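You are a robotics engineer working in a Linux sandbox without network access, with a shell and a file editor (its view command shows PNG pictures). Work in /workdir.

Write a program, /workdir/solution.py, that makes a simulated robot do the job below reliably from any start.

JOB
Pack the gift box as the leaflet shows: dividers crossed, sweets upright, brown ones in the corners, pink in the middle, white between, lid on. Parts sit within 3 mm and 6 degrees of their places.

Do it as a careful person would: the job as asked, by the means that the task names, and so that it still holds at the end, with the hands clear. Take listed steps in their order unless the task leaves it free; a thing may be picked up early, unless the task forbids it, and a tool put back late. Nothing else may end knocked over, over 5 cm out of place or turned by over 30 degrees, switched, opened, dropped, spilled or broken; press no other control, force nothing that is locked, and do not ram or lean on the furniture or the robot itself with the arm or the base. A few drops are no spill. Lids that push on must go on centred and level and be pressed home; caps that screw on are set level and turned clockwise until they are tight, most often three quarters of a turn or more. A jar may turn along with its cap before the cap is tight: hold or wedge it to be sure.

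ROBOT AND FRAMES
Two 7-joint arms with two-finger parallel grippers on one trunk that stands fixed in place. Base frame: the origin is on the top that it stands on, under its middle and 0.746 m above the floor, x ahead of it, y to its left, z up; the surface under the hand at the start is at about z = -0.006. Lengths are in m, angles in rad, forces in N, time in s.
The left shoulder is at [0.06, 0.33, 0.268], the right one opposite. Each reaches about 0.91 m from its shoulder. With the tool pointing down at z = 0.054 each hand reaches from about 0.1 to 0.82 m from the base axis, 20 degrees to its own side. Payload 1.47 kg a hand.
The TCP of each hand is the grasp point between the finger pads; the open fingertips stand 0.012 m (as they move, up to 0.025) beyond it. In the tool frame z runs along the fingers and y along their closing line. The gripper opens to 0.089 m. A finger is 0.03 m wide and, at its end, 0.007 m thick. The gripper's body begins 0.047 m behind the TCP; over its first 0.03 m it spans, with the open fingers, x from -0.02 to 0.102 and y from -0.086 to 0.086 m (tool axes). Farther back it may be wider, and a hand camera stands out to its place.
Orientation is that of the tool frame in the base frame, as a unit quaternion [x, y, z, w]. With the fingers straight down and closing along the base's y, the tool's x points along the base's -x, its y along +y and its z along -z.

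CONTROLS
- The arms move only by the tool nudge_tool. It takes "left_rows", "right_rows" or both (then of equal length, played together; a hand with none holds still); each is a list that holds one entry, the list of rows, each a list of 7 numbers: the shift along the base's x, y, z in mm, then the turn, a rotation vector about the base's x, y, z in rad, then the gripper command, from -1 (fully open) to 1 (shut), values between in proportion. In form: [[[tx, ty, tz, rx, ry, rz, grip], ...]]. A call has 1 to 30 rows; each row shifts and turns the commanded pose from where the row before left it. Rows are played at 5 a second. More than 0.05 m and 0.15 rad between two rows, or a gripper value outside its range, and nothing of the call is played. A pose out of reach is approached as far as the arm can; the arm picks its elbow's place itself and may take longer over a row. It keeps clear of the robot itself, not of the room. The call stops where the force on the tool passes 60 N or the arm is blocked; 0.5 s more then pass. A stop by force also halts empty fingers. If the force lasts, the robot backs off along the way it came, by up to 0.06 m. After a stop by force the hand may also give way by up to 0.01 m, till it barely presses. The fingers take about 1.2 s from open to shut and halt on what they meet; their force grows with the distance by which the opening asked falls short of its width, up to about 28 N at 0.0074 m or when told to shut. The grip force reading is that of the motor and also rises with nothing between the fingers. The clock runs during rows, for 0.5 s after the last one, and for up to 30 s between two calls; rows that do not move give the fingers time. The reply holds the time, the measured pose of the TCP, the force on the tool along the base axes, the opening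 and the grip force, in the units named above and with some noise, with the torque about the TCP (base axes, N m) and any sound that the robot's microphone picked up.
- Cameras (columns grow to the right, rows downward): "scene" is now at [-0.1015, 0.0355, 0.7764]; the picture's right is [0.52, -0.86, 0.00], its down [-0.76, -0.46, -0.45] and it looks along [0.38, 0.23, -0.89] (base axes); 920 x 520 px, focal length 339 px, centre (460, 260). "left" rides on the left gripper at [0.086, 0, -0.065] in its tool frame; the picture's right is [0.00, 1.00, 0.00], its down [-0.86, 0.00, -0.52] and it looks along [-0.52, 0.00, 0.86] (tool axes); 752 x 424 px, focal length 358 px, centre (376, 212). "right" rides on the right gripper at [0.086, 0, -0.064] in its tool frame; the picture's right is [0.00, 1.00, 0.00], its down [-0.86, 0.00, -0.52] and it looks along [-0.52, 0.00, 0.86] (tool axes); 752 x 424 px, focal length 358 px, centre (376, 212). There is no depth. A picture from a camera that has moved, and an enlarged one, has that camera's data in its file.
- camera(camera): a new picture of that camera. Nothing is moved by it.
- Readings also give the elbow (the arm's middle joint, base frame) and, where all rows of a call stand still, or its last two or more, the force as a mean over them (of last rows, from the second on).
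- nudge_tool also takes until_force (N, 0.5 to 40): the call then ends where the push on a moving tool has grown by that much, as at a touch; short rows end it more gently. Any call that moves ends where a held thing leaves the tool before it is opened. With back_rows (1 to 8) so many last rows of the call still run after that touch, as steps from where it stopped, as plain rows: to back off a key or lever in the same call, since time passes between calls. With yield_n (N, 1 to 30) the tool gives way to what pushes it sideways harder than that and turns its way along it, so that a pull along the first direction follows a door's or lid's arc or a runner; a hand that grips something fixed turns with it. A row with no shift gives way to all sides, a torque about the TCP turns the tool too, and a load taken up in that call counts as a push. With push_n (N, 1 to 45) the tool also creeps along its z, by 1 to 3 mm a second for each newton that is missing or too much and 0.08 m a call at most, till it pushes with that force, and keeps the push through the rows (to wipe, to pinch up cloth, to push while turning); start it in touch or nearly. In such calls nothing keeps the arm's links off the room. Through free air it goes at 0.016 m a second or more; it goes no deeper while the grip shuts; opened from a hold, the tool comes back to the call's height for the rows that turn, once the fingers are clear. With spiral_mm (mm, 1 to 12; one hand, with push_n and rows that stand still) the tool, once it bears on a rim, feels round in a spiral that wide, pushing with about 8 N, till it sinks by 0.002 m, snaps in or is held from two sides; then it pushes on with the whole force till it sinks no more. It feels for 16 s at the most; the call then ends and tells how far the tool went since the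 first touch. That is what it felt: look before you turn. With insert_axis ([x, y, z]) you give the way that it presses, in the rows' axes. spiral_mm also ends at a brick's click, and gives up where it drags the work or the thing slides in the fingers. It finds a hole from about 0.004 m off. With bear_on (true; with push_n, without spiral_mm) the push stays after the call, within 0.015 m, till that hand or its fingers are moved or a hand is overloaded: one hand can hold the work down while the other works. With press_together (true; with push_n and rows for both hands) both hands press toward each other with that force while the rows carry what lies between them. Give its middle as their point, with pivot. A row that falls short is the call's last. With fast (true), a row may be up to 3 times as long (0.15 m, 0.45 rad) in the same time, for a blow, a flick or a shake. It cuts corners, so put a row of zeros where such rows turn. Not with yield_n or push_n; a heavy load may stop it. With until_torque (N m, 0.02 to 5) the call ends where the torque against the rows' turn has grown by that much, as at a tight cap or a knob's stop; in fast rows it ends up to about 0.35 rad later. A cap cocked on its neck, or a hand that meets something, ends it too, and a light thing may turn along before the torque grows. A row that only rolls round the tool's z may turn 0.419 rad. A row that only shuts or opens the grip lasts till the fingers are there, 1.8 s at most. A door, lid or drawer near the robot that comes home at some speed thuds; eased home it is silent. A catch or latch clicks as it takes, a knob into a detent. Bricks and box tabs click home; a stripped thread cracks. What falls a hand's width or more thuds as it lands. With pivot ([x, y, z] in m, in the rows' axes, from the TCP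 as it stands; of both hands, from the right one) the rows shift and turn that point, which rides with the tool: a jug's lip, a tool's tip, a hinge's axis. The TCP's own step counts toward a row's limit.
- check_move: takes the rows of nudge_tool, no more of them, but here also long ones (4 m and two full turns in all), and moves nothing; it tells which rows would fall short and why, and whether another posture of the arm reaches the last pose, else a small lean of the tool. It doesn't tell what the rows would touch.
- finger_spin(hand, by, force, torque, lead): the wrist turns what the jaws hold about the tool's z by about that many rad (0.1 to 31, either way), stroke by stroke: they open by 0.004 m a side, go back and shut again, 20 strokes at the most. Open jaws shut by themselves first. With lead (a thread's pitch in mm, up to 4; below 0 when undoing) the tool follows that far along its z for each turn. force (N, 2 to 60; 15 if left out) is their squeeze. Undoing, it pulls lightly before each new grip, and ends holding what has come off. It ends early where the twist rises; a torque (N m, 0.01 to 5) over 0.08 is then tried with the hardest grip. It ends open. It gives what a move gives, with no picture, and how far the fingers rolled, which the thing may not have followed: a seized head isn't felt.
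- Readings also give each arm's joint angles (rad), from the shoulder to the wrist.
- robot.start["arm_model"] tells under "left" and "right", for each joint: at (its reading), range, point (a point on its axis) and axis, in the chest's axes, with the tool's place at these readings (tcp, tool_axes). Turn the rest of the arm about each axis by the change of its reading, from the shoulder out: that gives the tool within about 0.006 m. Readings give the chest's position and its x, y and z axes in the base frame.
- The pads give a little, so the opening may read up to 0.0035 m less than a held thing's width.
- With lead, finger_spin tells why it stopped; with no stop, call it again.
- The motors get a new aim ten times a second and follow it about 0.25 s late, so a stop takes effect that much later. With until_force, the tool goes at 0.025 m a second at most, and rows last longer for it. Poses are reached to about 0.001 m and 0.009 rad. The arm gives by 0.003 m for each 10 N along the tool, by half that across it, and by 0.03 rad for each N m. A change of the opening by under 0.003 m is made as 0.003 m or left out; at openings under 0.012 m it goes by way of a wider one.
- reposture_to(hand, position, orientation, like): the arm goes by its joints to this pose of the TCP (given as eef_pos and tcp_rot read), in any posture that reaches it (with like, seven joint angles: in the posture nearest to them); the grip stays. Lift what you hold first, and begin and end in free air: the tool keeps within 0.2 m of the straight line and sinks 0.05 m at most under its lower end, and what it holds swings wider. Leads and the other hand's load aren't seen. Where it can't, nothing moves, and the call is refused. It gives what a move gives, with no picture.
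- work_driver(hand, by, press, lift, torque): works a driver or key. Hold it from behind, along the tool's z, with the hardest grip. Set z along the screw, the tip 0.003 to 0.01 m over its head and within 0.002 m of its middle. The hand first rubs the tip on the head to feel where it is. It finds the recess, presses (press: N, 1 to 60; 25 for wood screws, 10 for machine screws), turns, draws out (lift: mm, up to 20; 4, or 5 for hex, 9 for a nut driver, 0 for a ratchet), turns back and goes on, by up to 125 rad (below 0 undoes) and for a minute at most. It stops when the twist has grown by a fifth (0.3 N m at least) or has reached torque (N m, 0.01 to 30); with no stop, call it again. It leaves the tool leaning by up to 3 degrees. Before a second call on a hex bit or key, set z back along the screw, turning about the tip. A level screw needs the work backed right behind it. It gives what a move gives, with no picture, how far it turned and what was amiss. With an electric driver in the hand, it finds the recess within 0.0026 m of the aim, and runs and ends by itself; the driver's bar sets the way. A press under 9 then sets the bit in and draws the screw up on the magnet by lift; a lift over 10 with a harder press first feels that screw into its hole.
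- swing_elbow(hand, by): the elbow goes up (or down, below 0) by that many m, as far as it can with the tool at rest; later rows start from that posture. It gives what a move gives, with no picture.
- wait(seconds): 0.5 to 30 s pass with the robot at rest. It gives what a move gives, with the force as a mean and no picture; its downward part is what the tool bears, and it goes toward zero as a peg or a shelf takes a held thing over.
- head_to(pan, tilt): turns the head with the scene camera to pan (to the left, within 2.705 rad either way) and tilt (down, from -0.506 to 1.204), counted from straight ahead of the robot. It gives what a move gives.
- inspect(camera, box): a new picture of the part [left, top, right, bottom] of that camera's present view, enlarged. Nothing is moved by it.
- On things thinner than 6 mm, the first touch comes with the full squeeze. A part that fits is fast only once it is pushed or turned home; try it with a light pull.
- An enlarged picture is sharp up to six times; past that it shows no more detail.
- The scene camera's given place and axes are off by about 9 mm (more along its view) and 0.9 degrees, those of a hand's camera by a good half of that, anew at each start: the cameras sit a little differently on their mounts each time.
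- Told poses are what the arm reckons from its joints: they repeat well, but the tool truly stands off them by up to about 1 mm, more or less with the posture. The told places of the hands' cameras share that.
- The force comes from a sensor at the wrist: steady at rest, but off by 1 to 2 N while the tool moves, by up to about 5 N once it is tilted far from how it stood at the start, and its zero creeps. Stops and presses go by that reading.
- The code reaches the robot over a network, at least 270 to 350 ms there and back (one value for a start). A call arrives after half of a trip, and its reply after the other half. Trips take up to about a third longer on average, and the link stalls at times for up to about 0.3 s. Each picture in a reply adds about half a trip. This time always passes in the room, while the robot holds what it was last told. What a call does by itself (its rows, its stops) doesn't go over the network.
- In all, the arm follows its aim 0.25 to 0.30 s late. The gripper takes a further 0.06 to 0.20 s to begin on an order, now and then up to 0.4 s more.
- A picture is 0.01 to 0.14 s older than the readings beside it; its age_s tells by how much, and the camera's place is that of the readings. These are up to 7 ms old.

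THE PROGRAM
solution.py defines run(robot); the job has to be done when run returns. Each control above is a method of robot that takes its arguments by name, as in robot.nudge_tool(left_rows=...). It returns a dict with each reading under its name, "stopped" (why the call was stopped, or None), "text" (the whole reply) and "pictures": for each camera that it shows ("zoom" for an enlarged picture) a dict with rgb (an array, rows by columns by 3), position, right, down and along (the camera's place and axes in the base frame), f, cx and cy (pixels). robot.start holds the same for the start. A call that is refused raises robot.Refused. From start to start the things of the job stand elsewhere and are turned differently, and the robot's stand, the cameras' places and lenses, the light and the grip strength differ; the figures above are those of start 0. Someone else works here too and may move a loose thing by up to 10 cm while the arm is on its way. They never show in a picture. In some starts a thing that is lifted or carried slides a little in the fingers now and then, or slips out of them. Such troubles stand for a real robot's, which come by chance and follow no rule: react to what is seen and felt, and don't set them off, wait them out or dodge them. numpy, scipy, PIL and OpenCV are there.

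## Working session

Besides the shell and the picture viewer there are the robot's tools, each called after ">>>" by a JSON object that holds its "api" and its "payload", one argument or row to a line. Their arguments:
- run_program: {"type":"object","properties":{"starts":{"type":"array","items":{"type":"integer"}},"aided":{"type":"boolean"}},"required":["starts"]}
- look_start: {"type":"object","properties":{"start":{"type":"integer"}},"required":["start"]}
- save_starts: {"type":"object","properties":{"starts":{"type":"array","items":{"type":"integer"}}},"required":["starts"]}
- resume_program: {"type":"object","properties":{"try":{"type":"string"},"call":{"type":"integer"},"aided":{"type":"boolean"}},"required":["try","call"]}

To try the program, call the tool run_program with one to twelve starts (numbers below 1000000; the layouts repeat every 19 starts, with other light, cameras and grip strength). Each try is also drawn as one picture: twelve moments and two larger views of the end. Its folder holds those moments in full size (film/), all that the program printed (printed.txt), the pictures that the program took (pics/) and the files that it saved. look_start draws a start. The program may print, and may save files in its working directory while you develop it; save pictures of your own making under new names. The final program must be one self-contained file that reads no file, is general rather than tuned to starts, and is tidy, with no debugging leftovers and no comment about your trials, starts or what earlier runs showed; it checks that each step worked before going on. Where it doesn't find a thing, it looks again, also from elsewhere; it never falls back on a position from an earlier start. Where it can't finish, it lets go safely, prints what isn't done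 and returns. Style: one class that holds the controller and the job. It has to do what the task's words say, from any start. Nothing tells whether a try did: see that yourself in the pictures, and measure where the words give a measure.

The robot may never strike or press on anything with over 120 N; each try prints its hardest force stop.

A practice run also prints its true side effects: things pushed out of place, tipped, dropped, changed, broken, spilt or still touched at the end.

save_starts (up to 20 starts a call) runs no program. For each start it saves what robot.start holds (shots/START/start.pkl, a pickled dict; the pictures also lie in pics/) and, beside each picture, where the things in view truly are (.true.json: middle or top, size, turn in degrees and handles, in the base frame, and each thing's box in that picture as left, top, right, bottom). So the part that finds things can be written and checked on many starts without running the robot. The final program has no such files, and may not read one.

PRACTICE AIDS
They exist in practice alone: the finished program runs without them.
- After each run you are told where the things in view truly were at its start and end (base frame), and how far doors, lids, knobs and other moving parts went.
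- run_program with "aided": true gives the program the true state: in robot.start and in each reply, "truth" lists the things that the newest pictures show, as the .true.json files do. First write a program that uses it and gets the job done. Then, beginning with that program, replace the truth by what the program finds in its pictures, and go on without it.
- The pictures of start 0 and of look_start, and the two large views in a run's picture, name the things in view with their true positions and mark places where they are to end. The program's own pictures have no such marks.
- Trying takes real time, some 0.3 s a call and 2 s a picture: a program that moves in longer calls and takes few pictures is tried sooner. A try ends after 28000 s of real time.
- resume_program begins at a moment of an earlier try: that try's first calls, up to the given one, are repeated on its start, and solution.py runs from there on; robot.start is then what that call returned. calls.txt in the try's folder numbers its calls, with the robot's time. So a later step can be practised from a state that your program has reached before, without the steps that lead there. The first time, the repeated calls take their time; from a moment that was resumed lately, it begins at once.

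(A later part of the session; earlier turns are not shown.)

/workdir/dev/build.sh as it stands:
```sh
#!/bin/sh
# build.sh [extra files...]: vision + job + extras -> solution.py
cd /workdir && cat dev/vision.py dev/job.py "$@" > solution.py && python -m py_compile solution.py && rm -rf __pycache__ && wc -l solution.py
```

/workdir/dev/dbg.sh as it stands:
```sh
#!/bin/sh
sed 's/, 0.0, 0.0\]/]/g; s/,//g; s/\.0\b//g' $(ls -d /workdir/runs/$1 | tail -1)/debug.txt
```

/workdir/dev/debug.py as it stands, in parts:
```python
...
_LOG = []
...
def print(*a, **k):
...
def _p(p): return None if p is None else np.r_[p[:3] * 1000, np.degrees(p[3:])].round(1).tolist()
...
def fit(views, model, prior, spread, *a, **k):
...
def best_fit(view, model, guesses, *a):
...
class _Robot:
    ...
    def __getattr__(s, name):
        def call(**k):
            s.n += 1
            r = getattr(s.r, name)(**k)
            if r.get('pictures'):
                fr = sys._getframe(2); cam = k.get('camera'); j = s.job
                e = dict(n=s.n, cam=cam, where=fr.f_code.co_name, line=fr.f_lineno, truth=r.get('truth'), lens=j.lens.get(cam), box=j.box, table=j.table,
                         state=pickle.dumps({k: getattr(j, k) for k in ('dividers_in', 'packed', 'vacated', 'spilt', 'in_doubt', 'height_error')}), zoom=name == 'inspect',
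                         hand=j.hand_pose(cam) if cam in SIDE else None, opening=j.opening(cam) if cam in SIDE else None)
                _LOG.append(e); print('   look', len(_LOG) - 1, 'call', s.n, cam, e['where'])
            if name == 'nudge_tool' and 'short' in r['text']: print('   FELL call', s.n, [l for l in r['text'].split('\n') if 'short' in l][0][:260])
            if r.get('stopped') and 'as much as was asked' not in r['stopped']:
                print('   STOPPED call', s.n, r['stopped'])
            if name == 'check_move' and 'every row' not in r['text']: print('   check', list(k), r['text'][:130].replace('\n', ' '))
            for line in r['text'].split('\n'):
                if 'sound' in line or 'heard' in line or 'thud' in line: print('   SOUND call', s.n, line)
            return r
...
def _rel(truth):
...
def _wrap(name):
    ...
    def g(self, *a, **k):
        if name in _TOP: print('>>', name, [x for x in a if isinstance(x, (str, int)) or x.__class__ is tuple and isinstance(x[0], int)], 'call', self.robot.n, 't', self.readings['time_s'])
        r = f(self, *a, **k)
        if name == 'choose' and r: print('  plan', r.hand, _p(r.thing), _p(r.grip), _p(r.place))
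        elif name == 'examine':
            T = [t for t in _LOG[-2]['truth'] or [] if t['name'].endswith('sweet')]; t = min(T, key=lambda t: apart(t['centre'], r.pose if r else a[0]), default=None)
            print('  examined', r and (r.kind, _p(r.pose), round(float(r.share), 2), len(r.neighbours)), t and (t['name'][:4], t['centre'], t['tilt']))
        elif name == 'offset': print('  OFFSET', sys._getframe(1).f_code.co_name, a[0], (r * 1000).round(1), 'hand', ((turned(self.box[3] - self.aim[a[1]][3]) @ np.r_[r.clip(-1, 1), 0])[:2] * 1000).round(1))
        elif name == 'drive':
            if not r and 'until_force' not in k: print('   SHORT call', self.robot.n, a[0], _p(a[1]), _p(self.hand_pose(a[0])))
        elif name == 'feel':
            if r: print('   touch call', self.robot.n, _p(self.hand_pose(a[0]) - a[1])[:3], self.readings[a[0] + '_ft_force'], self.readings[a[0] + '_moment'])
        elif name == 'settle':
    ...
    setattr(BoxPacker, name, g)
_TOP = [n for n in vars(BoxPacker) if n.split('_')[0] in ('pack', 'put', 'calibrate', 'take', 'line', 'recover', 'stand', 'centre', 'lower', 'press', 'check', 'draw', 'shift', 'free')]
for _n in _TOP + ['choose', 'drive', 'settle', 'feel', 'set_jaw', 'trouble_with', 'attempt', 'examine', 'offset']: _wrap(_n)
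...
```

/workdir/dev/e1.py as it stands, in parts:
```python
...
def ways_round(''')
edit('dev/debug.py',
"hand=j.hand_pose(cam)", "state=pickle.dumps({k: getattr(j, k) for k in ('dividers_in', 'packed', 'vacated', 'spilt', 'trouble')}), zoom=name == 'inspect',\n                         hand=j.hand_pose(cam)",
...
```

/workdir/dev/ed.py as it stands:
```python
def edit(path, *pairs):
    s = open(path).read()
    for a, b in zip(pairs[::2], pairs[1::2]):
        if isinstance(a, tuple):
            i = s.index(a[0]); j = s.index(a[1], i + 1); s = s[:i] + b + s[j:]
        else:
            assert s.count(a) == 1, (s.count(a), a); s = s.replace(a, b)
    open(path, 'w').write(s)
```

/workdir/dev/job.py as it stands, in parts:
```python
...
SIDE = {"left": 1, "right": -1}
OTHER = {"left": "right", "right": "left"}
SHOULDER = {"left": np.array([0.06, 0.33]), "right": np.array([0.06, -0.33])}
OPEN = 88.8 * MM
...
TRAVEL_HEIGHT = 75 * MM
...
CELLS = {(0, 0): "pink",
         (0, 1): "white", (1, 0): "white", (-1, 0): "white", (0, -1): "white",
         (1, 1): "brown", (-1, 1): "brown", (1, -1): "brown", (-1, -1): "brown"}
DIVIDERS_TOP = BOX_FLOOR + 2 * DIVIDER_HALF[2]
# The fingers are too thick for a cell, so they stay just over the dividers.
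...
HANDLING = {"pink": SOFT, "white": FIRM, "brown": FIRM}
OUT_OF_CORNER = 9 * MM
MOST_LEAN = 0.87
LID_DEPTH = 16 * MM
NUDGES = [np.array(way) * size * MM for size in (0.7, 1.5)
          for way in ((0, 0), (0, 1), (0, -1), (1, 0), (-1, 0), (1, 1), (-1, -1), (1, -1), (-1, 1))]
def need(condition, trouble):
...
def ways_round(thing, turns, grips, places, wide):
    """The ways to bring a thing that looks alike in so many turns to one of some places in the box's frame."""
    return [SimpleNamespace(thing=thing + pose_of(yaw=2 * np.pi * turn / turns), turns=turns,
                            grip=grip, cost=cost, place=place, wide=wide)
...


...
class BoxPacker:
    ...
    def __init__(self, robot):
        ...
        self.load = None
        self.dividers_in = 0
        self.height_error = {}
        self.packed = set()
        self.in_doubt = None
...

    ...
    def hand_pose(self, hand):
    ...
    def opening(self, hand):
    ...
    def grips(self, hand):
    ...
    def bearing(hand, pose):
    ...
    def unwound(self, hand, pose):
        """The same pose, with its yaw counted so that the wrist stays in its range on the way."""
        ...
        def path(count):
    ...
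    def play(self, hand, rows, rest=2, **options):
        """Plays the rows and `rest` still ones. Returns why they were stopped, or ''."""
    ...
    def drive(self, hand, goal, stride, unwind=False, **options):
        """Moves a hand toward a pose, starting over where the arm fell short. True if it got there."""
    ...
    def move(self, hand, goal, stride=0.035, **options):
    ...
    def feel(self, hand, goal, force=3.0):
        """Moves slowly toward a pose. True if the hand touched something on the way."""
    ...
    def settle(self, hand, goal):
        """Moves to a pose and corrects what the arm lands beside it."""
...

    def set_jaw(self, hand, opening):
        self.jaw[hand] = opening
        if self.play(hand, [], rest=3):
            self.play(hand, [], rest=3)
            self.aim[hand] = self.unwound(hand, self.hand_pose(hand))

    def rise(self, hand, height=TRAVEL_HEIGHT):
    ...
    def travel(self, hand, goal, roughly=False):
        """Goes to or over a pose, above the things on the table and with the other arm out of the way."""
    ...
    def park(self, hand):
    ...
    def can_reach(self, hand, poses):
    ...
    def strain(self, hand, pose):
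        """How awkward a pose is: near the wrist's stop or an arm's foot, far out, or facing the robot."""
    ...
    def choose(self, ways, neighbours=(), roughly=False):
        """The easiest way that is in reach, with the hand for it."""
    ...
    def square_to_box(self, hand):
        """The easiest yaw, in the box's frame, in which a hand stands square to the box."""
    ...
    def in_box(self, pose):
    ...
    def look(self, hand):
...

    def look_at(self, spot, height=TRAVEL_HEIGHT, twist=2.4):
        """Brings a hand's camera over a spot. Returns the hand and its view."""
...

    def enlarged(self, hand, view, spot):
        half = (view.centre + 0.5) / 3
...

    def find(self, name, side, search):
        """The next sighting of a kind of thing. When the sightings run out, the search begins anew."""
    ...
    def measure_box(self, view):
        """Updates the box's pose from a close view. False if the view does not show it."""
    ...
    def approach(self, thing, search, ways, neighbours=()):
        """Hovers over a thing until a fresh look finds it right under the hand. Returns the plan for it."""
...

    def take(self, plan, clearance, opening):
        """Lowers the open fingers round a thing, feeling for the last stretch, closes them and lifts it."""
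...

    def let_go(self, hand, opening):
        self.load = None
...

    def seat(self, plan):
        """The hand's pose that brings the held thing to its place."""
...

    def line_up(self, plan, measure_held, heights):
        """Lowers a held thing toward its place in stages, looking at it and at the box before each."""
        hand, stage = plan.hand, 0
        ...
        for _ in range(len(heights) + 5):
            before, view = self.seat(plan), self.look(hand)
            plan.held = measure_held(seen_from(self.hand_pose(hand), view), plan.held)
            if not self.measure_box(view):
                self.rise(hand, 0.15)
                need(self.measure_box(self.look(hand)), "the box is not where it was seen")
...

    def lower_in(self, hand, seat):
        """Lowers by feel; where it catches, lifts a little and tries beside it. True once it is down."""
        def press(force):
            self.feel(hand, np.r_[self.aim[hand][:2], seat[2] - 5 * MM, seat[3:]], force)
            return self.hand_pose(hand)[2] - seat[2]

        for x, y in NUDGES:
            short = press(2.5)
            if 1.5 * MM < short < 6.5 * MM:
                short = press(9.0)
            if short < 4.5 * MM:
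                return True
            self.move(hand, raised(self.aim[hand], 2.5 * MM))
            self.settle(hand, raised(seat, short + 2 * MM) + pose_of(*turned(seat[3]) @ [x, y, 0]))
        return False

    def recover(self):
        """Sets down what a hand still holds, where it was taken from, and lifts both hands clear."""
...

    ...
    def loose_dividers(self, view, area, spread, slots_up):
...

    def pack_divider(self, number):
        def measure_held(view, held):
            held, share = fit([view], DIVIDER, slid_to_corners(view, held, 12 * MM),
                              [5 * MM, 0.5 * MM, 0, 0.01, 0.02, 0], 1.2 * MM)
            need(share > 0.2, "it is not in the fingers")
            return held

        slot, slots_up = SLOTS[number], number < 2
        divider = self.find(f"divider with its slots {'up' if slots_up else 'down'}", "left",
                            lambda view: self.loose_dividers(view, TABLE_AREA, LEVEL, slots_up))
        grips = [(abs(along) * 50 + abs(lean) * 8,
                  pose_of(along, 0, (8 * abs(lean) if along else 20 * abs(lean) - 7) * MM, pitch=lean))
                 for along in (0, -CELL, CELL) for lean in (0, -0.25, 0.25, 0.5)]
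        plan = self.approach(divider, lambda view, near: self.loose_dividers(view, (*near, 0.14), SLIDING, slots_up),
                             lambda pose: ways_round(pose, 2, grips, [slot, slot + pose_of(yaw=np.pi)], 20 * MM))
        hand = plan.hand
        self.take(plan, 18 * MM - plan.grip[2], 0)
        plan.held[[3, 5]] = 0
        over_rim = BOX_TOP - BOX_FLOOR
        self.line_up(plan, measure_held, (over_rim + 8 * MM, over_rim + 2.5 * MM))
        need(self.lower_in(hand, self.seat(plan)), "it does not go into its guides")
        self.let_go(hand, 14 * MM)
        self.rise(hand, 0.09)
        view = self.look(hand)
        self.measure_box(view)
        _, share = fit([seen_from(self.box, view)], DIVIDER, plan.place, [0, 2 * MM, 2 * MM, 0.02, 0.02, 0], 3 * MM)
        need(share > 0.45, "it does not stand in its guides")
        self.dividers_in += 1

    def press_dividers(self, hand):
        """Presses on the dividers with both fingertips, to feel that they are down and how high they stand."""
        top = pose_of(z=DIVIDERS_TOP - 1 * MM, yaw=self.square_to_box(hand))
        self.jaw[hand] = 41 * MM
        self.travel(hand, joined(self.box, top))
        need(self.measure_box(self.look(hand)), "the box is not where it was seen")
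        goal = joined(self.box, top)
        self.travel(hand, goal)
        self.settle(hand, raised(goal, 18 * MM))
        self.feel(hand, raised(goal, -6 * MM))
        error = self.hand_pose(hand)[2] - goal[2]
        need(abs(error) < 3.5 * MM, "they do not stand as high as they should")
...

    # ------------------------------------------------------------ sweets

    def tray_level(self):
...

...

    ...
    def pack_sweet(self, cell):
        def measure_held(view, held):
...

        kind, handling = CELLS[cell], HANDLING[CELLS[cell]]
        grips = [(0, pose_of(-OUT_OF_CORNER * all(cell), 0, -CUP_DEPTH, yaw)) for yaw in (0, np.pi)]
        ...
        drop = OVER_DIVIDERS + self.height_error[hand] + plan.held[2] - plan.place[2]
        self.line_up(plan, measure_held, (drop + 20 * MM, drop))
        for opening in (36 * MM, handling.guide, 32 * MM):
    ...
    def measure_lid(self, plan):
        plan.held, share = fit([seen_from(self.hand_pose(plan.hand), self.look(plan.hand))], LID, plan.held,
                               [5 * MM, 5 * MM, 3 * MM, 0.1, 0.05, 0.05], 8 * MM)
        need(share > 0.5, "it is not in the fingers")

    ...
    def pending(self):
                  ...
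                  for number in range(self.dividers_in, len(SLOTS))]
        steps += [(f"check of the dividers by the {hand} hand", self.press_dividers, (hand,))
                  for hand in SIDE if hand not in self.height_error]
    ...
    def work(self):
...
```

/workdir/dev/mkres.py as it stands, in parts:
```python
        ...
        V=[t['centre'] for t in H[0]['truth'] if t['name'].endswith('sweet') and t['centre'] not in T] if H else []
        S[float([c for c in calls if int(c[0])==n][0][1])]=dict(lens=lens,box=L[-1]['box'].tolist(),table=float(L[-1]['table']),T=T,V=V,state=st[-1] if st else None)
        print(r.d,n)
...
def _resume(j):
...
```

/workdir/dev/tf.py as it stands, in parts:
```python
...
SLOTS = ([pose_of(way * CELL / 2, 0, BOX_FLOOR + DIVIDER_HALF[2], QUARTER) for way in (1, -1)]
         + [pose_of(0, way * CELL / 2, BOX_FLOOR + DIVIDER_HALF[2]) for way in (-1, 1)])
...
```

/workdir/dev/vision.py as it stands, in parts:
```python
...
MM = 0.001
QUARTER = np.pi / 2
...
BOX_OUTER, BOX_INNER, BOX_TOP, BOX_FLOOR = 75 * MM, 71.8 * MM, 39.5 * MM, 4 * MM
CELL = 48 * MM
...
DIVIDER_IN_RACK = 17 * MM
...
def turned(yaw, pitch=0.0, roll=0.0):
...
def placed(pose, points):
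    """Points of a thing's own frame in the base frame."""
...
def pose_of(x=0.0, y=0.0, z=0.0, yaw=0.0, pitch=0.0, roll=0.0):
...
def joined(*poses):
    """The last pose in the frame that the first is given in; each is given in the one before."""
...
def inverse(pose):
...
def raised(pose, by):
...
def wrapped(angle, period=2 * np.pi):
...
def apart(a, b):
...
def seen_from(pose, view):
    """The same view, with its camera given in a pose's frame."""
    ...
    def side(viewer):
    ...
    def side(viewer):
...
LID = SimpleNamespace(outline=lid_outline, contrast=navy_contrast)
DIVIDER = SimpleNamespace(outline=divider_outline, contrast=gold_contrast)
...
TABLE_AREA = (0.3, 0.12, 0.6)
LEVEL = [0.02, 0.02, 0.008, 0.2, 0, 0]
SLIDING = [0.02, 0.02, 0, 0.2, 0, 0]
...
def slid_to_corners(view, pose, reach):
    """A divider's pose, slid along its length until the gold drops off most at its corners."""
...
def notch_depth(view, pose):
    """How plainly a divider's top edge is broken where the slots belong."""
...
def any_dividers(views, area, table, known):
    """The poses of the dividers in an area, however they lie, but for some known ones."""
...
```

```bash
cd /workdir && cp dev/job.py dev/job_v4.py && python - <<'E'
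import sys; sys.path.insert(0,'dev')
from ed import edit
edit('dev/job.py',
'thing=thing + pose_of(yaw=2 * np.pi * turn / turns), turns','thing=joined(thing, pose_of(yaw=2 * np.pi * turn / turns)), turns',
'''DIVIDERS_TOP = ''','''# Grips are (cost, the hand's pose in the thing's frame). Those on a divider fit between the crossing ones.
FACE_GRIPS = [(abs(along) * 50 + abs(lean) * 8,
               pose_of(along, 0, (8 * abs(lean) if along else 20 * abs(lean) - 7) * MM, pitch=lean))
              for along in (0, -CELL, CELL) for lean in (0, -0.25, 0.25, 0.5)]
EDGE_GRIPS = [(step / 2, pose_of((15 * step - 60) * MM, 0, -6 * MM)) for step in range(5)]
DIVIDERS_TOP = ''',
'''        self.dividers_in = 0
''','''        self.dividers_in = 0
        self.rack_place = None
''',
('    def look_at','    def enlarged'),
'''    def look_at(self, spot, height=TRAVEL_HEIGHT, twists=(2.4, 1.9)):
        """Brings a hand's camera over a spot. Returns the hand and its view."""
        hand = min(SIDE, key=lambda hand: abs(apart(spot, SHOULDER[hand]) - 0.42) + 0.1 * (hand in self.parked))
        first, second = (joined(pose_of(*spot[:2], self.table + height, self.bearing(hand, spot) + SIDE[hand] * twist),
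                                pose_of(-15 * MM)) for twist in twists)
        self.jaw[hand] = OPEN
        self.travel(hand, first if self.can_reach(hand, [first]) else second, roughly=True)
        return hand, self.look(hand)

    def look_across(self, spot, height=TRAVEL_HEIGHT):
        """The same from another side."""
        return self.look_at(spot, height, (0.6, 3.9))

''',
('    def take(','    def let_go'),
'''    def take(self, plan, clearance, opening, leeway=0.0):
        """Lowers the open fingers round a thing, feeling for the last stretch, closes them and lifts it."""
        hand, goal = plan.hand, joined(plan.thing, plan.grip)
        self.settle(hand, raised(goal, clearance))
        blocked = self.feel(hand, goal) and self.hand_pose(hand)[2] > goal[2] + leeway
        tips = placed(self.hand_pose(hand), [[0, way * (plan.wide / 2 + 3 * MM), 0] for way in (-1, 1)])
        self.bumps += [[*tip, 3 * MM] for tip in tips]
        need(not blocked, "the fingers met something")
        self.set_jaw(hand, opening)
        self.load = plan
        need(self.grips(hand), "the fingers closed on nothing")
        self.bumps = []
        plan.held = joined(inverse(self.hand_pose(hand)), plan.thing)
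        plan.held[1] = 0
        self.move(hand, raised(self.aim[hand], 15 * MM), stride=4 * MM)

''',
'''    def line_up(self, plan, measure_held, heights):
        """Lowers a held thing toward its place in stages, looking at it and at the box before each."""''',
'''    def line_up(self, plan, heights):
        """Lowers a held thing toward its place in stages, looking at the box before each."""''',
'''            before, view = self.seat(plan), self.look(hand)
            plan.held = measure_held(seen_from(self.hand_pose(hand), view), plan.held)
            if not self.measure_box(view):
''','''            need(self.grips(hand), "it slipped out of the fingers")
            before = self.seat(plan)
            if not self.measure_box(self.look(hand)):
''',
('    def lower_in','    def recover'),
'''    def lower_in(self, hand, seat):
        """Lowers by feel; where it catches, lifts a little and tries beside it. Returns how far it stays short."""
        def press(force):
            self.feel(hand, np.r_[self.aim[hand][:2], seat[2] - 5 * MM, seat[3:]], force)
            return self.hand_pose(hand)[2] - seat[2]

        for x, y in NUDGES[1:] + NUDGES[:1]:
            short = press(2.5)
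            if 1.5 * MM < short < 6.5 * MM:
                short = press(9.0)
            if short < 4.5 * MM:
                return short
            self.move(hand, raised(self.aim[hand], 2.5 * MM))
            self.settle(hand, raised(seat, short + 2 * MM) + pose_of(*turned(seat[3]) @ [x, y, 0]))
        return press(2.5)

''',
('    def pack_divider','    # ------------------------------------------------------------ sweets\n'),
'''    def pack_divider(self, number):
        slots_up, places = number < 2, [SLOTS[number], SLOTS[number] + pose_of(yaw=np.pi)]
        fallen = None if self.rack_place is None else self.fallen_divider(slots_up)
        plan = self.take_from_rack(slots_up, places) if fallen is None else self.pick_up_divider(fallen, places)
        hand = plan.hand
        plan.held[[3, 5]] = 0
        view = seen_from(self.hand_pose(hand), self.look(hand))
        plan.held, _ = fit([view], DIVIDER, slid_to_corners(view, plan.held, 3 * MM),
                           [2 * MM, 0.5 * MM, 0, 0.01, 0, 0], 1.2 * MM)
        self.line_up(plan, [BOX_TOP - BOX_FLOOR + MOST_SLIDE] * 2)
        need(self.lower_in(hand, self.seat(plan)) < MOST_SLIDE, "it does not go into its guides")
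        self.let_go(hand, 14 * MM)
        self.rise(hand)
        self.press_divider(hand, plan.place[3])
        self.dividers_in += 1
        self.rack_place = None

    def take_from_rack(self, slots_up, places):
        divider = self.find(f"divider with its slots {'up' if slots_up else 'down'}", "left",
                            lambda view: self.loose_dividers(view, TABLE_AREA, LEVEL, slots_up))
        plan = self.approach(divider, lambda view, near: self.loose_dividers(view, (*near, 0.14), SLIDING, slots_up),
                             lambda pose: ways_round(pose, 2, FACE_GRIPS, places, 20 * MM))
        self.rack_place = plan.thing
        self.take(plan, 18 * MM - plan.grip[2], 0)
        return plan

    def press_divider(self, hand, yaw=None):
        """Presses on the dividers that run one way, to feel that they are down and how high the hand reads them."""
        top = pose_of(z=DIVIDERS_TOP - 1 * MM, yaw=self.square_to_box(hand) if yaw is None else yaw)
        self.jaw[hand] = 41 * MM
        self.travel(hand, joined(self.box, top))
        need(self.measure_box(self.look(hand)), "the box is not where it was seen")
        goal = joined(self.box, top)
        self.travel(hand, goal)
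        self.settle(hand, raised(goal, 20 * MM))
        self.feel(hand, raised(goal, -6 * MM))
        error = self.hand_pose(hand)[2] - goal[2]
        need(abs(error) < 3.5 * MM, "a divider does not stand as high as it should")
        self.height_error[hand] = error

    # ------------------------------------------------------------ dividers that have fallen

    def strays(self, spot):
        """Two views of a spot, and the dividers there that stand neither in the rack nor in their guides."""
        def in_rack(pose):
            level = abs(turned(*pose[3:])[2, 2]) > 0.997 and abs(pose[2] - self.table - DIVIDER_IN_RACK) < 4 * MM
            return level and not self.in_box(pose)

        views = [look(spot, 0.14)[1] for look in (self.look_at, self.look_across)]
        known = [joined(self.box, slot) for slot in SLOTS[:self.dividers_in]]
        found = any_dividers(views, (*spot[:2], 0.14), self.table, known)
        return views, sorted((item for item in found if not in_rack(item[0])), key=lambda item: -item[1])

    def fallen_divider(self, slots_up):
        """A divider that lies between the rack and the box, with its z toward the edge that belongs on top."""
        for part in (0.5, 0, 1):
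            for glimpse, share in self.strays(self.rack_place + part * (self.box - self.rack_place))[1]:
                views, found = self.strays(glimpse) if share > 0.4 else ([], [])
                if found and found[0][1] > 0.62:
                    sides = [found[0][0], joined(found[0][0], pose_of(roll=np.pi))]
                    return sorted(sides, key=lambda pose: sum(notch_depth(view, pose) for view in views))[slots_up]
        return None

    def pick_up_divider(self, pose, places):
        """Takes a fallen divider by its faces if it still stands, else by its edges. Returns the plan for it."""
        upright, standing = pose_of(*pose[:5]), abs(wrapped(pose[5])) < np.pi / 4
        plan = self.choose(ways_round(upright, 2, FACE_GRIPS if standing else EDGE_GRIPS, places,
                                      (20 + 12 * abs(np.sin(pose[5]))) * MM))
        self.jaw[plan.hand] = plan.wide
        self.travel(plan.hand, raised(joined(plan.thing, plan.grip), 0.06))
        self.take(plan, 30 * MM, *((0, 3 * MM) if standing else (20 * MM, 6.5 * MM)))
        self.rise(plan.hand, 0.13)
        return plan if standing else self.hand_over(plan, joined(inverse(plan.thing), pose), places)

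    def hand_over(self, plan, lie, places):
        """Passes a divider that is held by its edges to the other hand, which takes it by its faces."""
        giver, taker = plan.hand, OTHER[plan.hand]
        top_side = np.sign(placed(lie, [0, 0, 1])[1])
        offer = joined(pose_of(0.36, 0, 0.3, roll=-SIDE[giver] * np.pi / 4), pose_of(yaw=np.pi * (top_side == SIDE[giver])))
        divider = joined(offer, pose_of(roll=-top_side * QUARTER), pose_of(yaw=np.pi))
        grip = FACE_GRIPS[0][1] if plan.grip[0] < -50 * MM else pose_of(-CELL)
        self.move(giver, joined(offer, inverse(plan.held)), unwind=True)
        self.jaw[taker] = 24 * MM
        self.move(taker, joined(divider, grip, pose_of(z=0.06)), unwind=True)
        self.move(taker, joined(divider, grip), stride=6 * MM)
        self.set_jaw(taker, 0)
        need(self.grips(taker), "the other hand closed on nothing")
        self.let_go(giver, 34 * MM)
        place = min(places, key=lambda place: self.strain(taker, joined(self.box, place, grip)))
        self.load = SimpleNamespace(hand=taker, thing=self.rack_place, held=inverse(grip), place=place, wide=20 * MM)
        self.move(giver, joined(self.aim[giver], pose_of(z=0.08)), stride=0.01)
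        return self.load

''',
('''        def measure_held(view, held):
            need(self.grips(hand), "it is not in the fingers")''','        kind, handling = CELLS[cell], HANDLING'),'',
'self.line_up(plan, measure_held, (drop + 20 * MM, drop))','self.line_up(plan, (drop + 20 * MM, drop))',
'self.press_dividers,','self.press_divider,',
'MOST_LEAN = 0.87\n','MOST_LEAN = 0.87\nMOST_SLIDE = 19 * MM\n',
'''        plan.held, share = fit([seen_from(self.hand_pose(plan.hand), self.look(plan.hand))], LID, plan.held,
                               [5 * MM, 5 * MM, 3 * MM, 0.1, 0.05, 0.05], 8 * MM)
''','''        plan.held, share = best_fit(seen_from(self.hand_pose(plan.hand), self.look(plan.hand)), LID,
                                    [raised(plan.held, -slide * MM) for slide in (0, 7, 14)],
                                    [5 * MM, 5 * MM, 3 * MM, 0.1, 0.05, 0.05], 8 * MM)
''')
edit('dev/debug.py',"'in_doubt', ","'in_doubt', 'rack_place', ","'shift', 'free')","'shift', 'free', 'fallen', 'pick', 'strays') or n == 'hand_over'",
"        elif name == 'drive':","        elif name == 'strays': print('  strays', [(_p(p), round(float(s), 2)) for p, s in r[1] if s > .3])\n        elif name == 'drive':")
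edit('dev/mkres.py',"state=st[-1] if st else None)","state=st[-1] if st else None,plan=[eval(l.split(' ',4)[4].split(']')[0]+']') for l in open(r.d+'/debug.txt') if l.startswith('  plan')][-1])")
E
cat > dev/d2.py <<'E'
def _main(j):
    s = _resume(j); p = s['plan']; j.rack_place = pose_of(*np.array(p[:3]) / 1000, np.radians(p[3])); k = j.dividers_in
    pend = j.pending; j.pending = lambda: pend() if j.dividers_in == k else []
    globals()['ATTEMPTS'] = 3
    j.work(); j.look_at(j.box, .12); print('RESULT', _rel(_LOG[-1]['truth']))
    for h in SIDE: j.park(h)
    j.robot.head_to(pan=2.7, tilt=-.5)
E
python dev/mkres.py 065_start7:150 065_start8:303 065_start10:114 065_start11:110 065_start12:78 065_start15:51 065_start17:87 065_start20:119 065_start22:99 065_start28:156 065_start33:115 065_start37:117 >/dev/null && dev/build.sh dev/debug.py dev/res.py dev/d2.py && python -c "import solution"
```

```text
1707 solution.py
```

>>> {"api": "resume_program", "payload": {
  "try": "065_start11",
  "call": 110,
  "aided": true
}}

```text
start 11: the program ran to its end; ended at 426 s after 81 calls; force stops 0; side effects: none; picture: runs/066_start11/film.png
truly, at the start (base frame, m): gift box middle [0.401, 0.03, 0.012], turned -92.0 degrees; gold divider middle [0.28, 0.204, 0.009], turned -85.0 degrees; gold divider middle [0.325, 0.208, 0.009], turned -85.0 degrees; gold divider middle [0.369, 0.212, 0.009], turned -85.0 degrees; gold divider middle [0.414, 0.216, 0.009], turned -85.0 degrees; chocolate sweet middle [0.203, -0.156, 0.011], turned 157.0 degrees; chocolate sweet middle [0.216, -0.218, 0.011], turned -156.0 degrees; chocolate sweet middle [0.23, -0.281, 0.011], turned -109.0 degrees; chocolate sweet middle [0.265, -0.142, 0.011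], turned -62.0 degrees; coconut sweet middle [0.279, -0.205, 0.011], turned -15.0 degrees; coconut sweet middle [0.292, -0.267, 0.011], turned 32.0 degrees; coconut sweet middle [0.328, -0.129, 0.011], turned 79.0 degrees; coconut sweet middle [0.341, -0.191, 0.011], turned 126.0 degrees; strawberry sweet middle [0.355, -0.254, 0.011], turned 173.0 degrees; gift box lid middle [0.428, 0.399, 0.012], turned 169.0 degrees; steel sweet tray middle [0.279, -0.205, -0.004], turned -78.0 degrees
truly, at the end (base frame, m): gift box middle [0.401, 0.03, 0.012], turned -92.0 degrees; gold divider middle [0.377, 0.03, 0.007], turned -92.0 degrees; gold divider middle [0.426, 0.028, 0.007], turned -92.0 degrees; gold divider middle [0.37, 0.213, 0.009], turned -86.0 degrees; gold divider middle [0.417, 0.149, -0.007], turned -157.0 degrees; chocolate sweet middle [0.203, -0.156, 0.011], turned 157.0 degrees; chocolate sweet middle [0.216, -0.218, 0.011], turned -156.0 degrees; chocolate sweet middle [0.23, -0.281, 0.011], turned -109.0 degrees; chocolate sweet middle [0.265, -0.142, 0.011], turned -62.0 degrees; coconut sweet middle [0.279, -0.205, 0.011], turned -15.0 degrees; coconut sweet middle [0.292, -0.267, 0.011], turned 32.0 degrees; coconut sweet middle [0.328, -0.129, 0.011], turned 79.0 degrees; coconut sweet middle [0.341, -0.191, 0.011], turned 126.0 degrees; strawberry sweet middle [0.355, -0.254, 0.011], turned 173.0 degrees; gift box lid middle [0.428, 0.399, 0.012], turned 169.0 degrees; spiked wheel middle [0.398, -0.956, -0.001], turned -19.0 degrees
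RESULT trouble pack_divider [2] call 31 the fingers met something
RESULT trouble pack_divider [2] call 51 the fingers closed on nothing
RESULT trouble pack_divider [2] call 71 the fingers met something
Not done: divider 3 (the fingers met something)
RESULT divi 0.8 z4; divi 1.5 z4; divi@[0.37, 0.213, 0.009] t180!; divi@[0.417, 0.149, -0.007] t90!
```

```bash
cd /workdir && dev/dbg.sh 066_start11 | grep -v "look\|>> strays" | cut -c1-170
```

```text
>> calibrate ['right'] call 0 t 243.3
    lens [0.7 1.2 -8.1 -0.2 -0.1 0.4] -0.0015 [401.6 29.1 -8.9 -2.4] True
   TRUTH divi 0.8 z4; divi 1.5 z4; divi@[0.37 0.213 0.009] t180!; divi@[0.418 0.147 -0.007] t90!
>> pack_divider [2] call 10 t 266.5
>> fallen_divider [False] call 10 t 266.5
  strays [([418.4 146.8 -5.6 -158 -0.3 -85.5] 0.77)]
  strays [([418.4 146.8 -6.1 -158 -0.1 -86.5] 0.85)]
>> pick_up_divider [] call 24 t 300
  plan left [418.4 146.8 -6.1 22 0.1 0] [-15 0 -6 0] [0 -24 15 0]
>> take [] call 26 t 304.6
    settle [-0.1 -0.6 0.7 0.3 0.1 0.2] jaw 31.9/0.1
   touch call 31 [0 -1.2 18.3] [-0.4 0 0.7] [0.02 -0.03 0.01]
RESULT trouble pack_divider [2] call 31 the fingers met something
>> recover [] call 31 t 313.7
   TRUTH divi 0.8 z4; divi 1.5 z4; divi@[0.37 0.213 0.009] t180!; divi@[0.418 0.147 -0.007] t90!
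>> pack_divider [2] call 32 t 316
>> fallen_divider [False] call 32 t 316
  strays [([418.5 146.6 -5.7 -158 -0.3 -85.2] 0.77)]
  strays [([418.3 146.9 -5.9 -157.9 -0.2 93.5] 0.85) ([567.5 157.8 11.5 32.9 57.6 -134.6] 0.33)]
>> pick_up_divider [] call 44 t 335.6
  plan left [418.3 146.9 -5.9 -157.9 -0.2 0] [-60 0 -6 0] [0 -24 15 0]
>> take [] call 46 t 344.7
    settle [0.4 -0.2 0.2 -0.4 0 -0.4] jaw 32.5/0
   touch call 49 [-0.6 0.4 3.7] [-0.6 -0.2 1.8] [0.01 -0.05 0.01]
   STOPPED call 50 stopped in row 3 (left hand): the held thing left the tool; the commanded pose is now the measured one
    jaw 20 -> 19.6/0
RESULT trouble pack_divider [2] call 51 the fingers closed on nothing
>> recover [] call 51 t 356.9
    jaw 32 -> 32.5/0
   TRUTH divi 0.8 z4; divi 1.5 z4; divi@[0.37 0.213 0.009] t180!; divi@[0.418 0.147 -0.007] t90!
>> pack_divider [2] call 53 t 361.4
>> fallen_divider [False] call 53 t 361.4
  strays [([417.6 148.9 -5.4 22.2 0.3 85.3] 0.81)]
  strays [([417.2 149.2 -6.2 22.1 0.1 86.8] 0.87)]
>> pick_up_divider [] call 65 t 381.8
  plan left [417.2 149.2 -6.2 -157.9 -0.1 0] [-30 0 -6 0] [0 -24 15 0]
>> take [] call 67 t 391.1
    settle [0 -0.2 0.3 -0.4 -0 0.1] jaw 31.6/0
   touch call 71 [0.1 -0.3 18.6] [-0.6 -0.1 0.9] [0.04 -0.04 0.01]
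RESULT trouble pack_divider [2] call 71 the fingers met something
>> recover [] call 71 t 398.7
   TRUTH divi 0.8 z4; divi 1.5 z4; divi@[0.37 0.213 0.009] t180!; divi@[0.417 0.149 -0.007] t90!
Not done: divider 3 (the fingers met something) divider 4 check of the dividers by the left hand check of the dividers by the right hand pink sweet (0 0) white sweet (0 1
RESULT divi 0.8 z4; divi 1.5 z4; divi@[0.37 0.213 0.009] t180!; divi@[0.417 0.149 -0.007] t90!
END t 423.1 calls 80
```

```bash
cd /workdir && cat > dev/d3.py <<'E'
def _main(j):
    s = _resume(j); h = 'left'
    def truth():
        j.look(h); t = [t for t in _LOG[-1]['truth'] if 'divider' in t['name'] and 20 < t['tilt'] < 160][0]
        return pose_of(*t['centre'], np.radians(t['yaw'])), t
    j.jaw[h] = .032; j.travel(h, joined(pose_of(.418, .147, -.007, np.radians(-158)), pose_of(-.06)))
    for lean, push, wide, ask in [(0, 0, 27, 21), (0, 5, 32, 20), (0, 12, 32, 20.5), (.3, 0, 32, 20), (.3, 5, 32, 20), (.12, 3, 32, 19), (0, 5, 32, 17)]:
        p, t = truth(); g = joined(p, pose_of(-.056, pitch=lean), pose_of(-.01 * (lean > 0))); j.set_jaw(h, wide * MM)
        j.settle(h, raised(g, .02)); j.feel(h, raised(g, -.008)); z = j.hand_pose(h)[2]; out = []
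        j.jaw[h] = wide * MM
        if push: j.play(h, [], rest=4, push_n=push)
        j.jaw[h] = ask * MM
        st = j.play(h, [], rest=4, **(dict(push_n=push) if push else {})); out.append((j.opening(h), j.readings[h + '_grasp_force'], st[30:50], j.readings[h + '_ft_force'][2]))
        j.aim[h] = j.unwound(h, j.hand_pose(h)); a = j.aim[h]
        j.drive(h, raised(a, .02), .004); q, t = truth()
        print('RESULT', lean, push, wide, ask, 'z %.1f' % (z * 1000), out, j.opening(h), j.readings[h + '_grasp_force'], t['centre'], t['tilt'], t['size'])
        j.drive(h, raised(a, .002), .004); j.set_jaw(h, .032); j.rise(h)
    for h in SIDE: j.park(h)
    j.robot.head_to(pan=2.7, tilt=-.5)
E
dev/build.sh dev/debug.py dev/res.py dev/d3.py
```

```text
1719 solution.py
```

>>> {"api": "resume_program", "payload": {
  "try": "065_start11",
  "call": 110,
  "aided": true
}}

```text
start 11: the program ran to its end; ended at 438 s after 101 calls; force stops 0; side effects: none; picture: runs/067_start11/film.png
truly, at the start (base frame, m): gift box middle [0.401, 0.03, 0.012], turned -92.0 degrees; gold divider middle [0.28, 0.204, 0.009], turned -85.0 degrees; gold divider middle [0.325, 0.208, 0.009], turned -85.0 degrees; gold divider middle [0.369, 0.212, 0.009], turned -85.0 degrees; gold divider middle [0.414, 0.216, 0.009], turned -85.0 degrees; chocolate sweet middle [0.203, -0.156, 0.011], turned 157.0 degrees; chocolate sweet middle [0.216, -0.218, 0.011], turned -156.0 degrees; chocolate sweet middle [0.23, -0.281, 0.011], turned -109.0 degrees; chocolate sweet middle [0.265, -0.142, 0.011], turned -62.0 degrees; coconut sweet middle [0.279, -0.205, 0.011], turned -15.0 degrees; coconut sweet middle [0.292, -0.267, 0.011], turned 32.0 degrees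; coconut sweet middle [0.328, -0.129, 0.011], turned 79.0 degrees; coconut sweet middle [0.341, -0.191, 0.011], turned 126.0 degrees; strawberry sweet middle [0.355, -0.254, 0.011], turned 173.0 degrees; gift box lid middle [0.428, 0.399, 0.012], turned 169.0 degrees; steel sweet tray middle [0.279, -0.205, -0.004], turned -78.0 degrees
truly, at the end (base frame, m): gift box middle [0.401, 0.029, 0.012], turned -92.0 degrees; gold divider middle [0.377, 0.03, 0.007], turned -92.0 degrees; gold divider middle [0.426, 0.028, 0.007], turned -92.0 degrees; gold divider middle [0.369, 0.215, 0.009], turned -86.0 degrees; gold divider middle [0.418, 0.142, -0.007], turned -160.0 degrees; chocolate sweet middle [0.203, -0.156, 0.011], turned 157.0 degrees; chocolate sweet middle [0.216, -0.218, 0.011], turned -156.0 degrees; chocolate sweet middle [0.23, -0.281, 0.011], turned -109.0 degrees; chocolate sweet middle [0.265, -0.142, 0.011], turned -62.0 degrees; coconut sweet middle [0.279, -0.205, 0.011], turned -15.0 degrees; coconut sweet middle [0.292, -0.267, 0.011], turned 32.0 degrees; coconut sweet middle [0.328, -0.129, 0.011], turned 79.0 degrees; coconut sweet middle [0.341, -0.191, 0.011], turned 126.0 degrees; strawberry sweet middle [0.355, -0.254, 0.011], turned 173.0 degrees; spiked wheel middle [0.398, -0.956, -0.001], turned -19.0 degrees
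RESULT 0 0 27 21 z -8.1 [(0.0221, 2.9, '', 1.7)] 0.0221 2.5 [0.418, 0.146, 0.013] 90 [0.142, 0.002, 0.022]
RESULT 0 5 32 20 z -8.5 [(0.0221, 18.1, '', 3.7)] 0.0221 17.6 [0.417, 0.145, 0.011] 90 [0.142, 0.002, 0.022]
RESULT 0 12 32 20.5 z -8.6 [(0.0221, 16.5, '', 9.7)] 0.0221 16.0 [0.418, 0.143, 0.013] 91 [0.142, 0.002, 0.022]
RESULT 0.3 0 32 20 z -4.2 [(0.0221, 17.8, '', 0.3)] 0.0221 17.8 [0.419, 0.143, 0.012] 90 [0.142, 0.002, 0.022]
RESULT 0.3 5 32 20 z -4.0 [(0.0221, 17.9, '', 5.9)] 0.0221 18.1 [0.418, 0.144, 0.011] 90 [0.142, 0.002, 0.022]
RESULT 0.12 3 32 19 z -6.8 [(0.0221, 17.2, '', 3.1)] 0.0221 16.6 [0.418, 0.143, 0.012] 90 [0.142, 0.002, 0.022]
RESULT 0 5 32 17 z -8.3 [(0.0221, 16.4, '', 5.0)] 0.0221 16.1 [0.416, 0.147, 0.011] 90 [0.142, 0.002, 0.022]
```

```bash
cd /workdir && python - <<'E'
import sys; sys.path.insert(0,'dev')
from ed import edit
edit('dev/job.py',
'(step / 2, pose_of((15','(step, pose_of((15',
'''    def set_jaw(self, hand, opening):
        self.jaw[hand] = opening
        if self.play(hand, [], rest=3):
''','''    def set_jaw(self, hand, opening, **options):
        self.jaw[hand] = opening
        if self.play(hand, [], rest=3, **options) or options:
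''',
'''        blocked = self.feel(hand, goal) and self.hand_pose(hand)[2] > goal[2] + leeway
''','''        touched = self.feel(hand, goal)
''',
'''        need(not blocked, "the fingers met something")
        self.set_jaw(hand, opening)
''','''        need(not touched or self.hand_pose(hand)[2] < goal[2] + leeway, "the fingers met something")
        if touched:
            self.drive(hand, raised(self.aim[hand], -1 * MM), 4 * MM)
        self.set_jaw(hand, opening)
''')
edit('dev/job.py','''    def set_jaw(self, hand, opening, **options):
        self.jaw[hand] = opening
        if self.play(hand, [], rest=3, **options) or options:
''','''    def set_jaw(self, hand, opening):
        self.jaw[hand] = opening
        if self.play(hand, [], rest=3):
''')
edit('dev/d2.py',"; k = j.dividers_in\n","; k = j.dividers_in\n    for h, l in zip(('right', 'left'), s['L']): j.lens.setdefault(h, np.array(l))\n")
edit('dev/mkres.py',"T=T,V=V,","T=T,V=V,L=[(lambda a,f:np.r_[np.array(a[:3])/1000,np.radians(a[3:]),f].tolist())(eval(l[9:].split(']')[0]+']'),float(l.split(']')[1].split()[0])) for l in open(r.d+'/debug.txt') if l.startswith('    lens') and 'True' in l],")
E
python dev/mkres.py 065_start7:150 065_start8:303 065_start10:114 065_start11:110 065_start12:78 065_start15:51 065_start17:87 065_start20:119 065_start22:99 065_start28:156 065_start33:115 065_start37:117 >/dev/null && dev/build.sh dev/debug.py dev/res.py dev/d2.py && python -c "import solution"
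```

```text
1710 solution.py
```

>>> {"api": "resume_program", "payload": {
  "try": "065_start22",
  "call": 99,
  "aided": true
}}

```text
start 22: the program ran to its end; ended at 362 s after 64 calls; force stops 0; side effects: none; picture: runs/068_start22/film.png
truly, at the start (base frame, m): 
truly, at the end (base frame, m): gift box middle [0.364, 0.002, 0.018], turned 101.0 degrees; gold divider middle [0.341, -0.003, 0.013], turned -79.0 degrees; gold divider middle [0.388, 0.006, 0.013], turned -79.0 degrees; gold divider middle [0.359, 0.214, 0.015], turned -90.0 degrees; gold divider middle [0.369, -0.022, 0.013], turned 11.0 degrees; chocolate sweet middle [0.343, -0.159, 0.018], turned 135.0 degrees; chocolate sweet middle [0.332, -0.223, 0.018], turned -178.0 degrees; chocolate sweet middle [0.321, -0.286, 0.018], turned -131.0 degrees; chocolate sweet middle [0.406, -0.17, 0.018], turned -84.0 degrees; coconut sweet middle [0.395, -0.233, 0.018], turned -37.0 degrees; coconut sweet middle [0.384, -0.296, 0.018], turned 10.0 degrees; coconut sweet middle [0.469, -0.181, 0.018], turned 57.0 degrees; coconut sweet middle [0.458, -0.244, 0.018], turned 104.0 degrees; strawberry sweet middle [0.447, -0.307, 0.018], turned 151.0 degrees
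RESULT divi 0.7 z4; divi 0.7 z4; divi@[0.359, 0.214, 0.015] t180!; divi 0.6 z4 t180
```

```bash
cd /workdir && dev/dbg.sh 068_start22 | grep -v "look\|>> strays" | cut -c1-170
```

```text
>> pack_divider [2] call 0 t 217.4
>> fallen_divider [False] call 0 t 217.4
  strays [([389.3 59.3 36.9 40.7 -7.2 96.5] 0.97)]
  strays [([389.4 59.2 36.7 40.7 -7.3 -84.8] 0.94) ([531.7 48.8 22 171.7 -57.2 -95.4] 0.36)]
>> pick_up_divider [] call 14 t 242.3
  plan left [389.4 59.2 36.7 40.7 -7.3 -0] [-60 0 -6 0] [0 -24 15 0]
>> take [] call 17 t 249
    settle [-0.3 -0.5 0.2 0.2 0.2 -0.2] jaw 31.6/0
   touch call 22 [0.1 -0.6 1.2] [-0.1 0.6 0.8] [-0.07 0.01 -0.02]
    jaw 20 -> 22/17.6
>> hand_over [] call 26 t 267.5
    jaw 0 -> 2.3/24.5
    jaw 34 -> 34.1/0
    fit pack_divider DIV [0.9 0.3 7 0.4] d [0 0.3 0 0.4] 0.66
>> line_up [] call 33 t 286.5
    fit measure_box BOX [364.2 2.5 -1.2 11.4] d [-1 0.5 0.5 0] 0.75
    settle [0.4 -0.3 0.4 -0 -0.3 -0.1] jaw 2.3/24.6
    fit measure_box BOX [364.5 2.6 -1.3 11.4] d [0.3 0.1 0.4 0] 0.81
    settle [0.1 -0.4 0.4 -0.1 -0.3 -0.1] jaw 2.3/24.7
>> lower_in ['right'] call 43 t 309.5
   touch call 44 [0 -0.5 7.2] [-0.2 0.1 0.5] [-0.04 0.01 0]
   touch call 45 [0.2 0.2 6.9] [-0.5 0 0.3] [-0.03 -0.06 -0.01]
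    jaw 14 -> 14/0
>> press_divider ['right'] call 47 t 321.6
    fit measure_box BOX [364.6 2 -1.4 11.1] d [0.1 -0.6 0.3 -0.3] 0.78
    settle [0.4 -0.1 0.3 0.2 -0 0.1] jaw 40.8/0
   touch call 55 [0.4 0.3 6.6] [-0.3 0.3 0.7] [-0.05 -0.03 -0.01]
   TRUTH divi 0.7 z4; divi 0.7 z4; divi@[0.359 0.214 0.015] t180!; divi 0.6 z4 t180
RESULT divi 0.7 z4; divi 0.7 z4; divi@[0.359 0.214 0.015] t180!; divi 0.6 z4 t180
END t 359.2 calls 63
```

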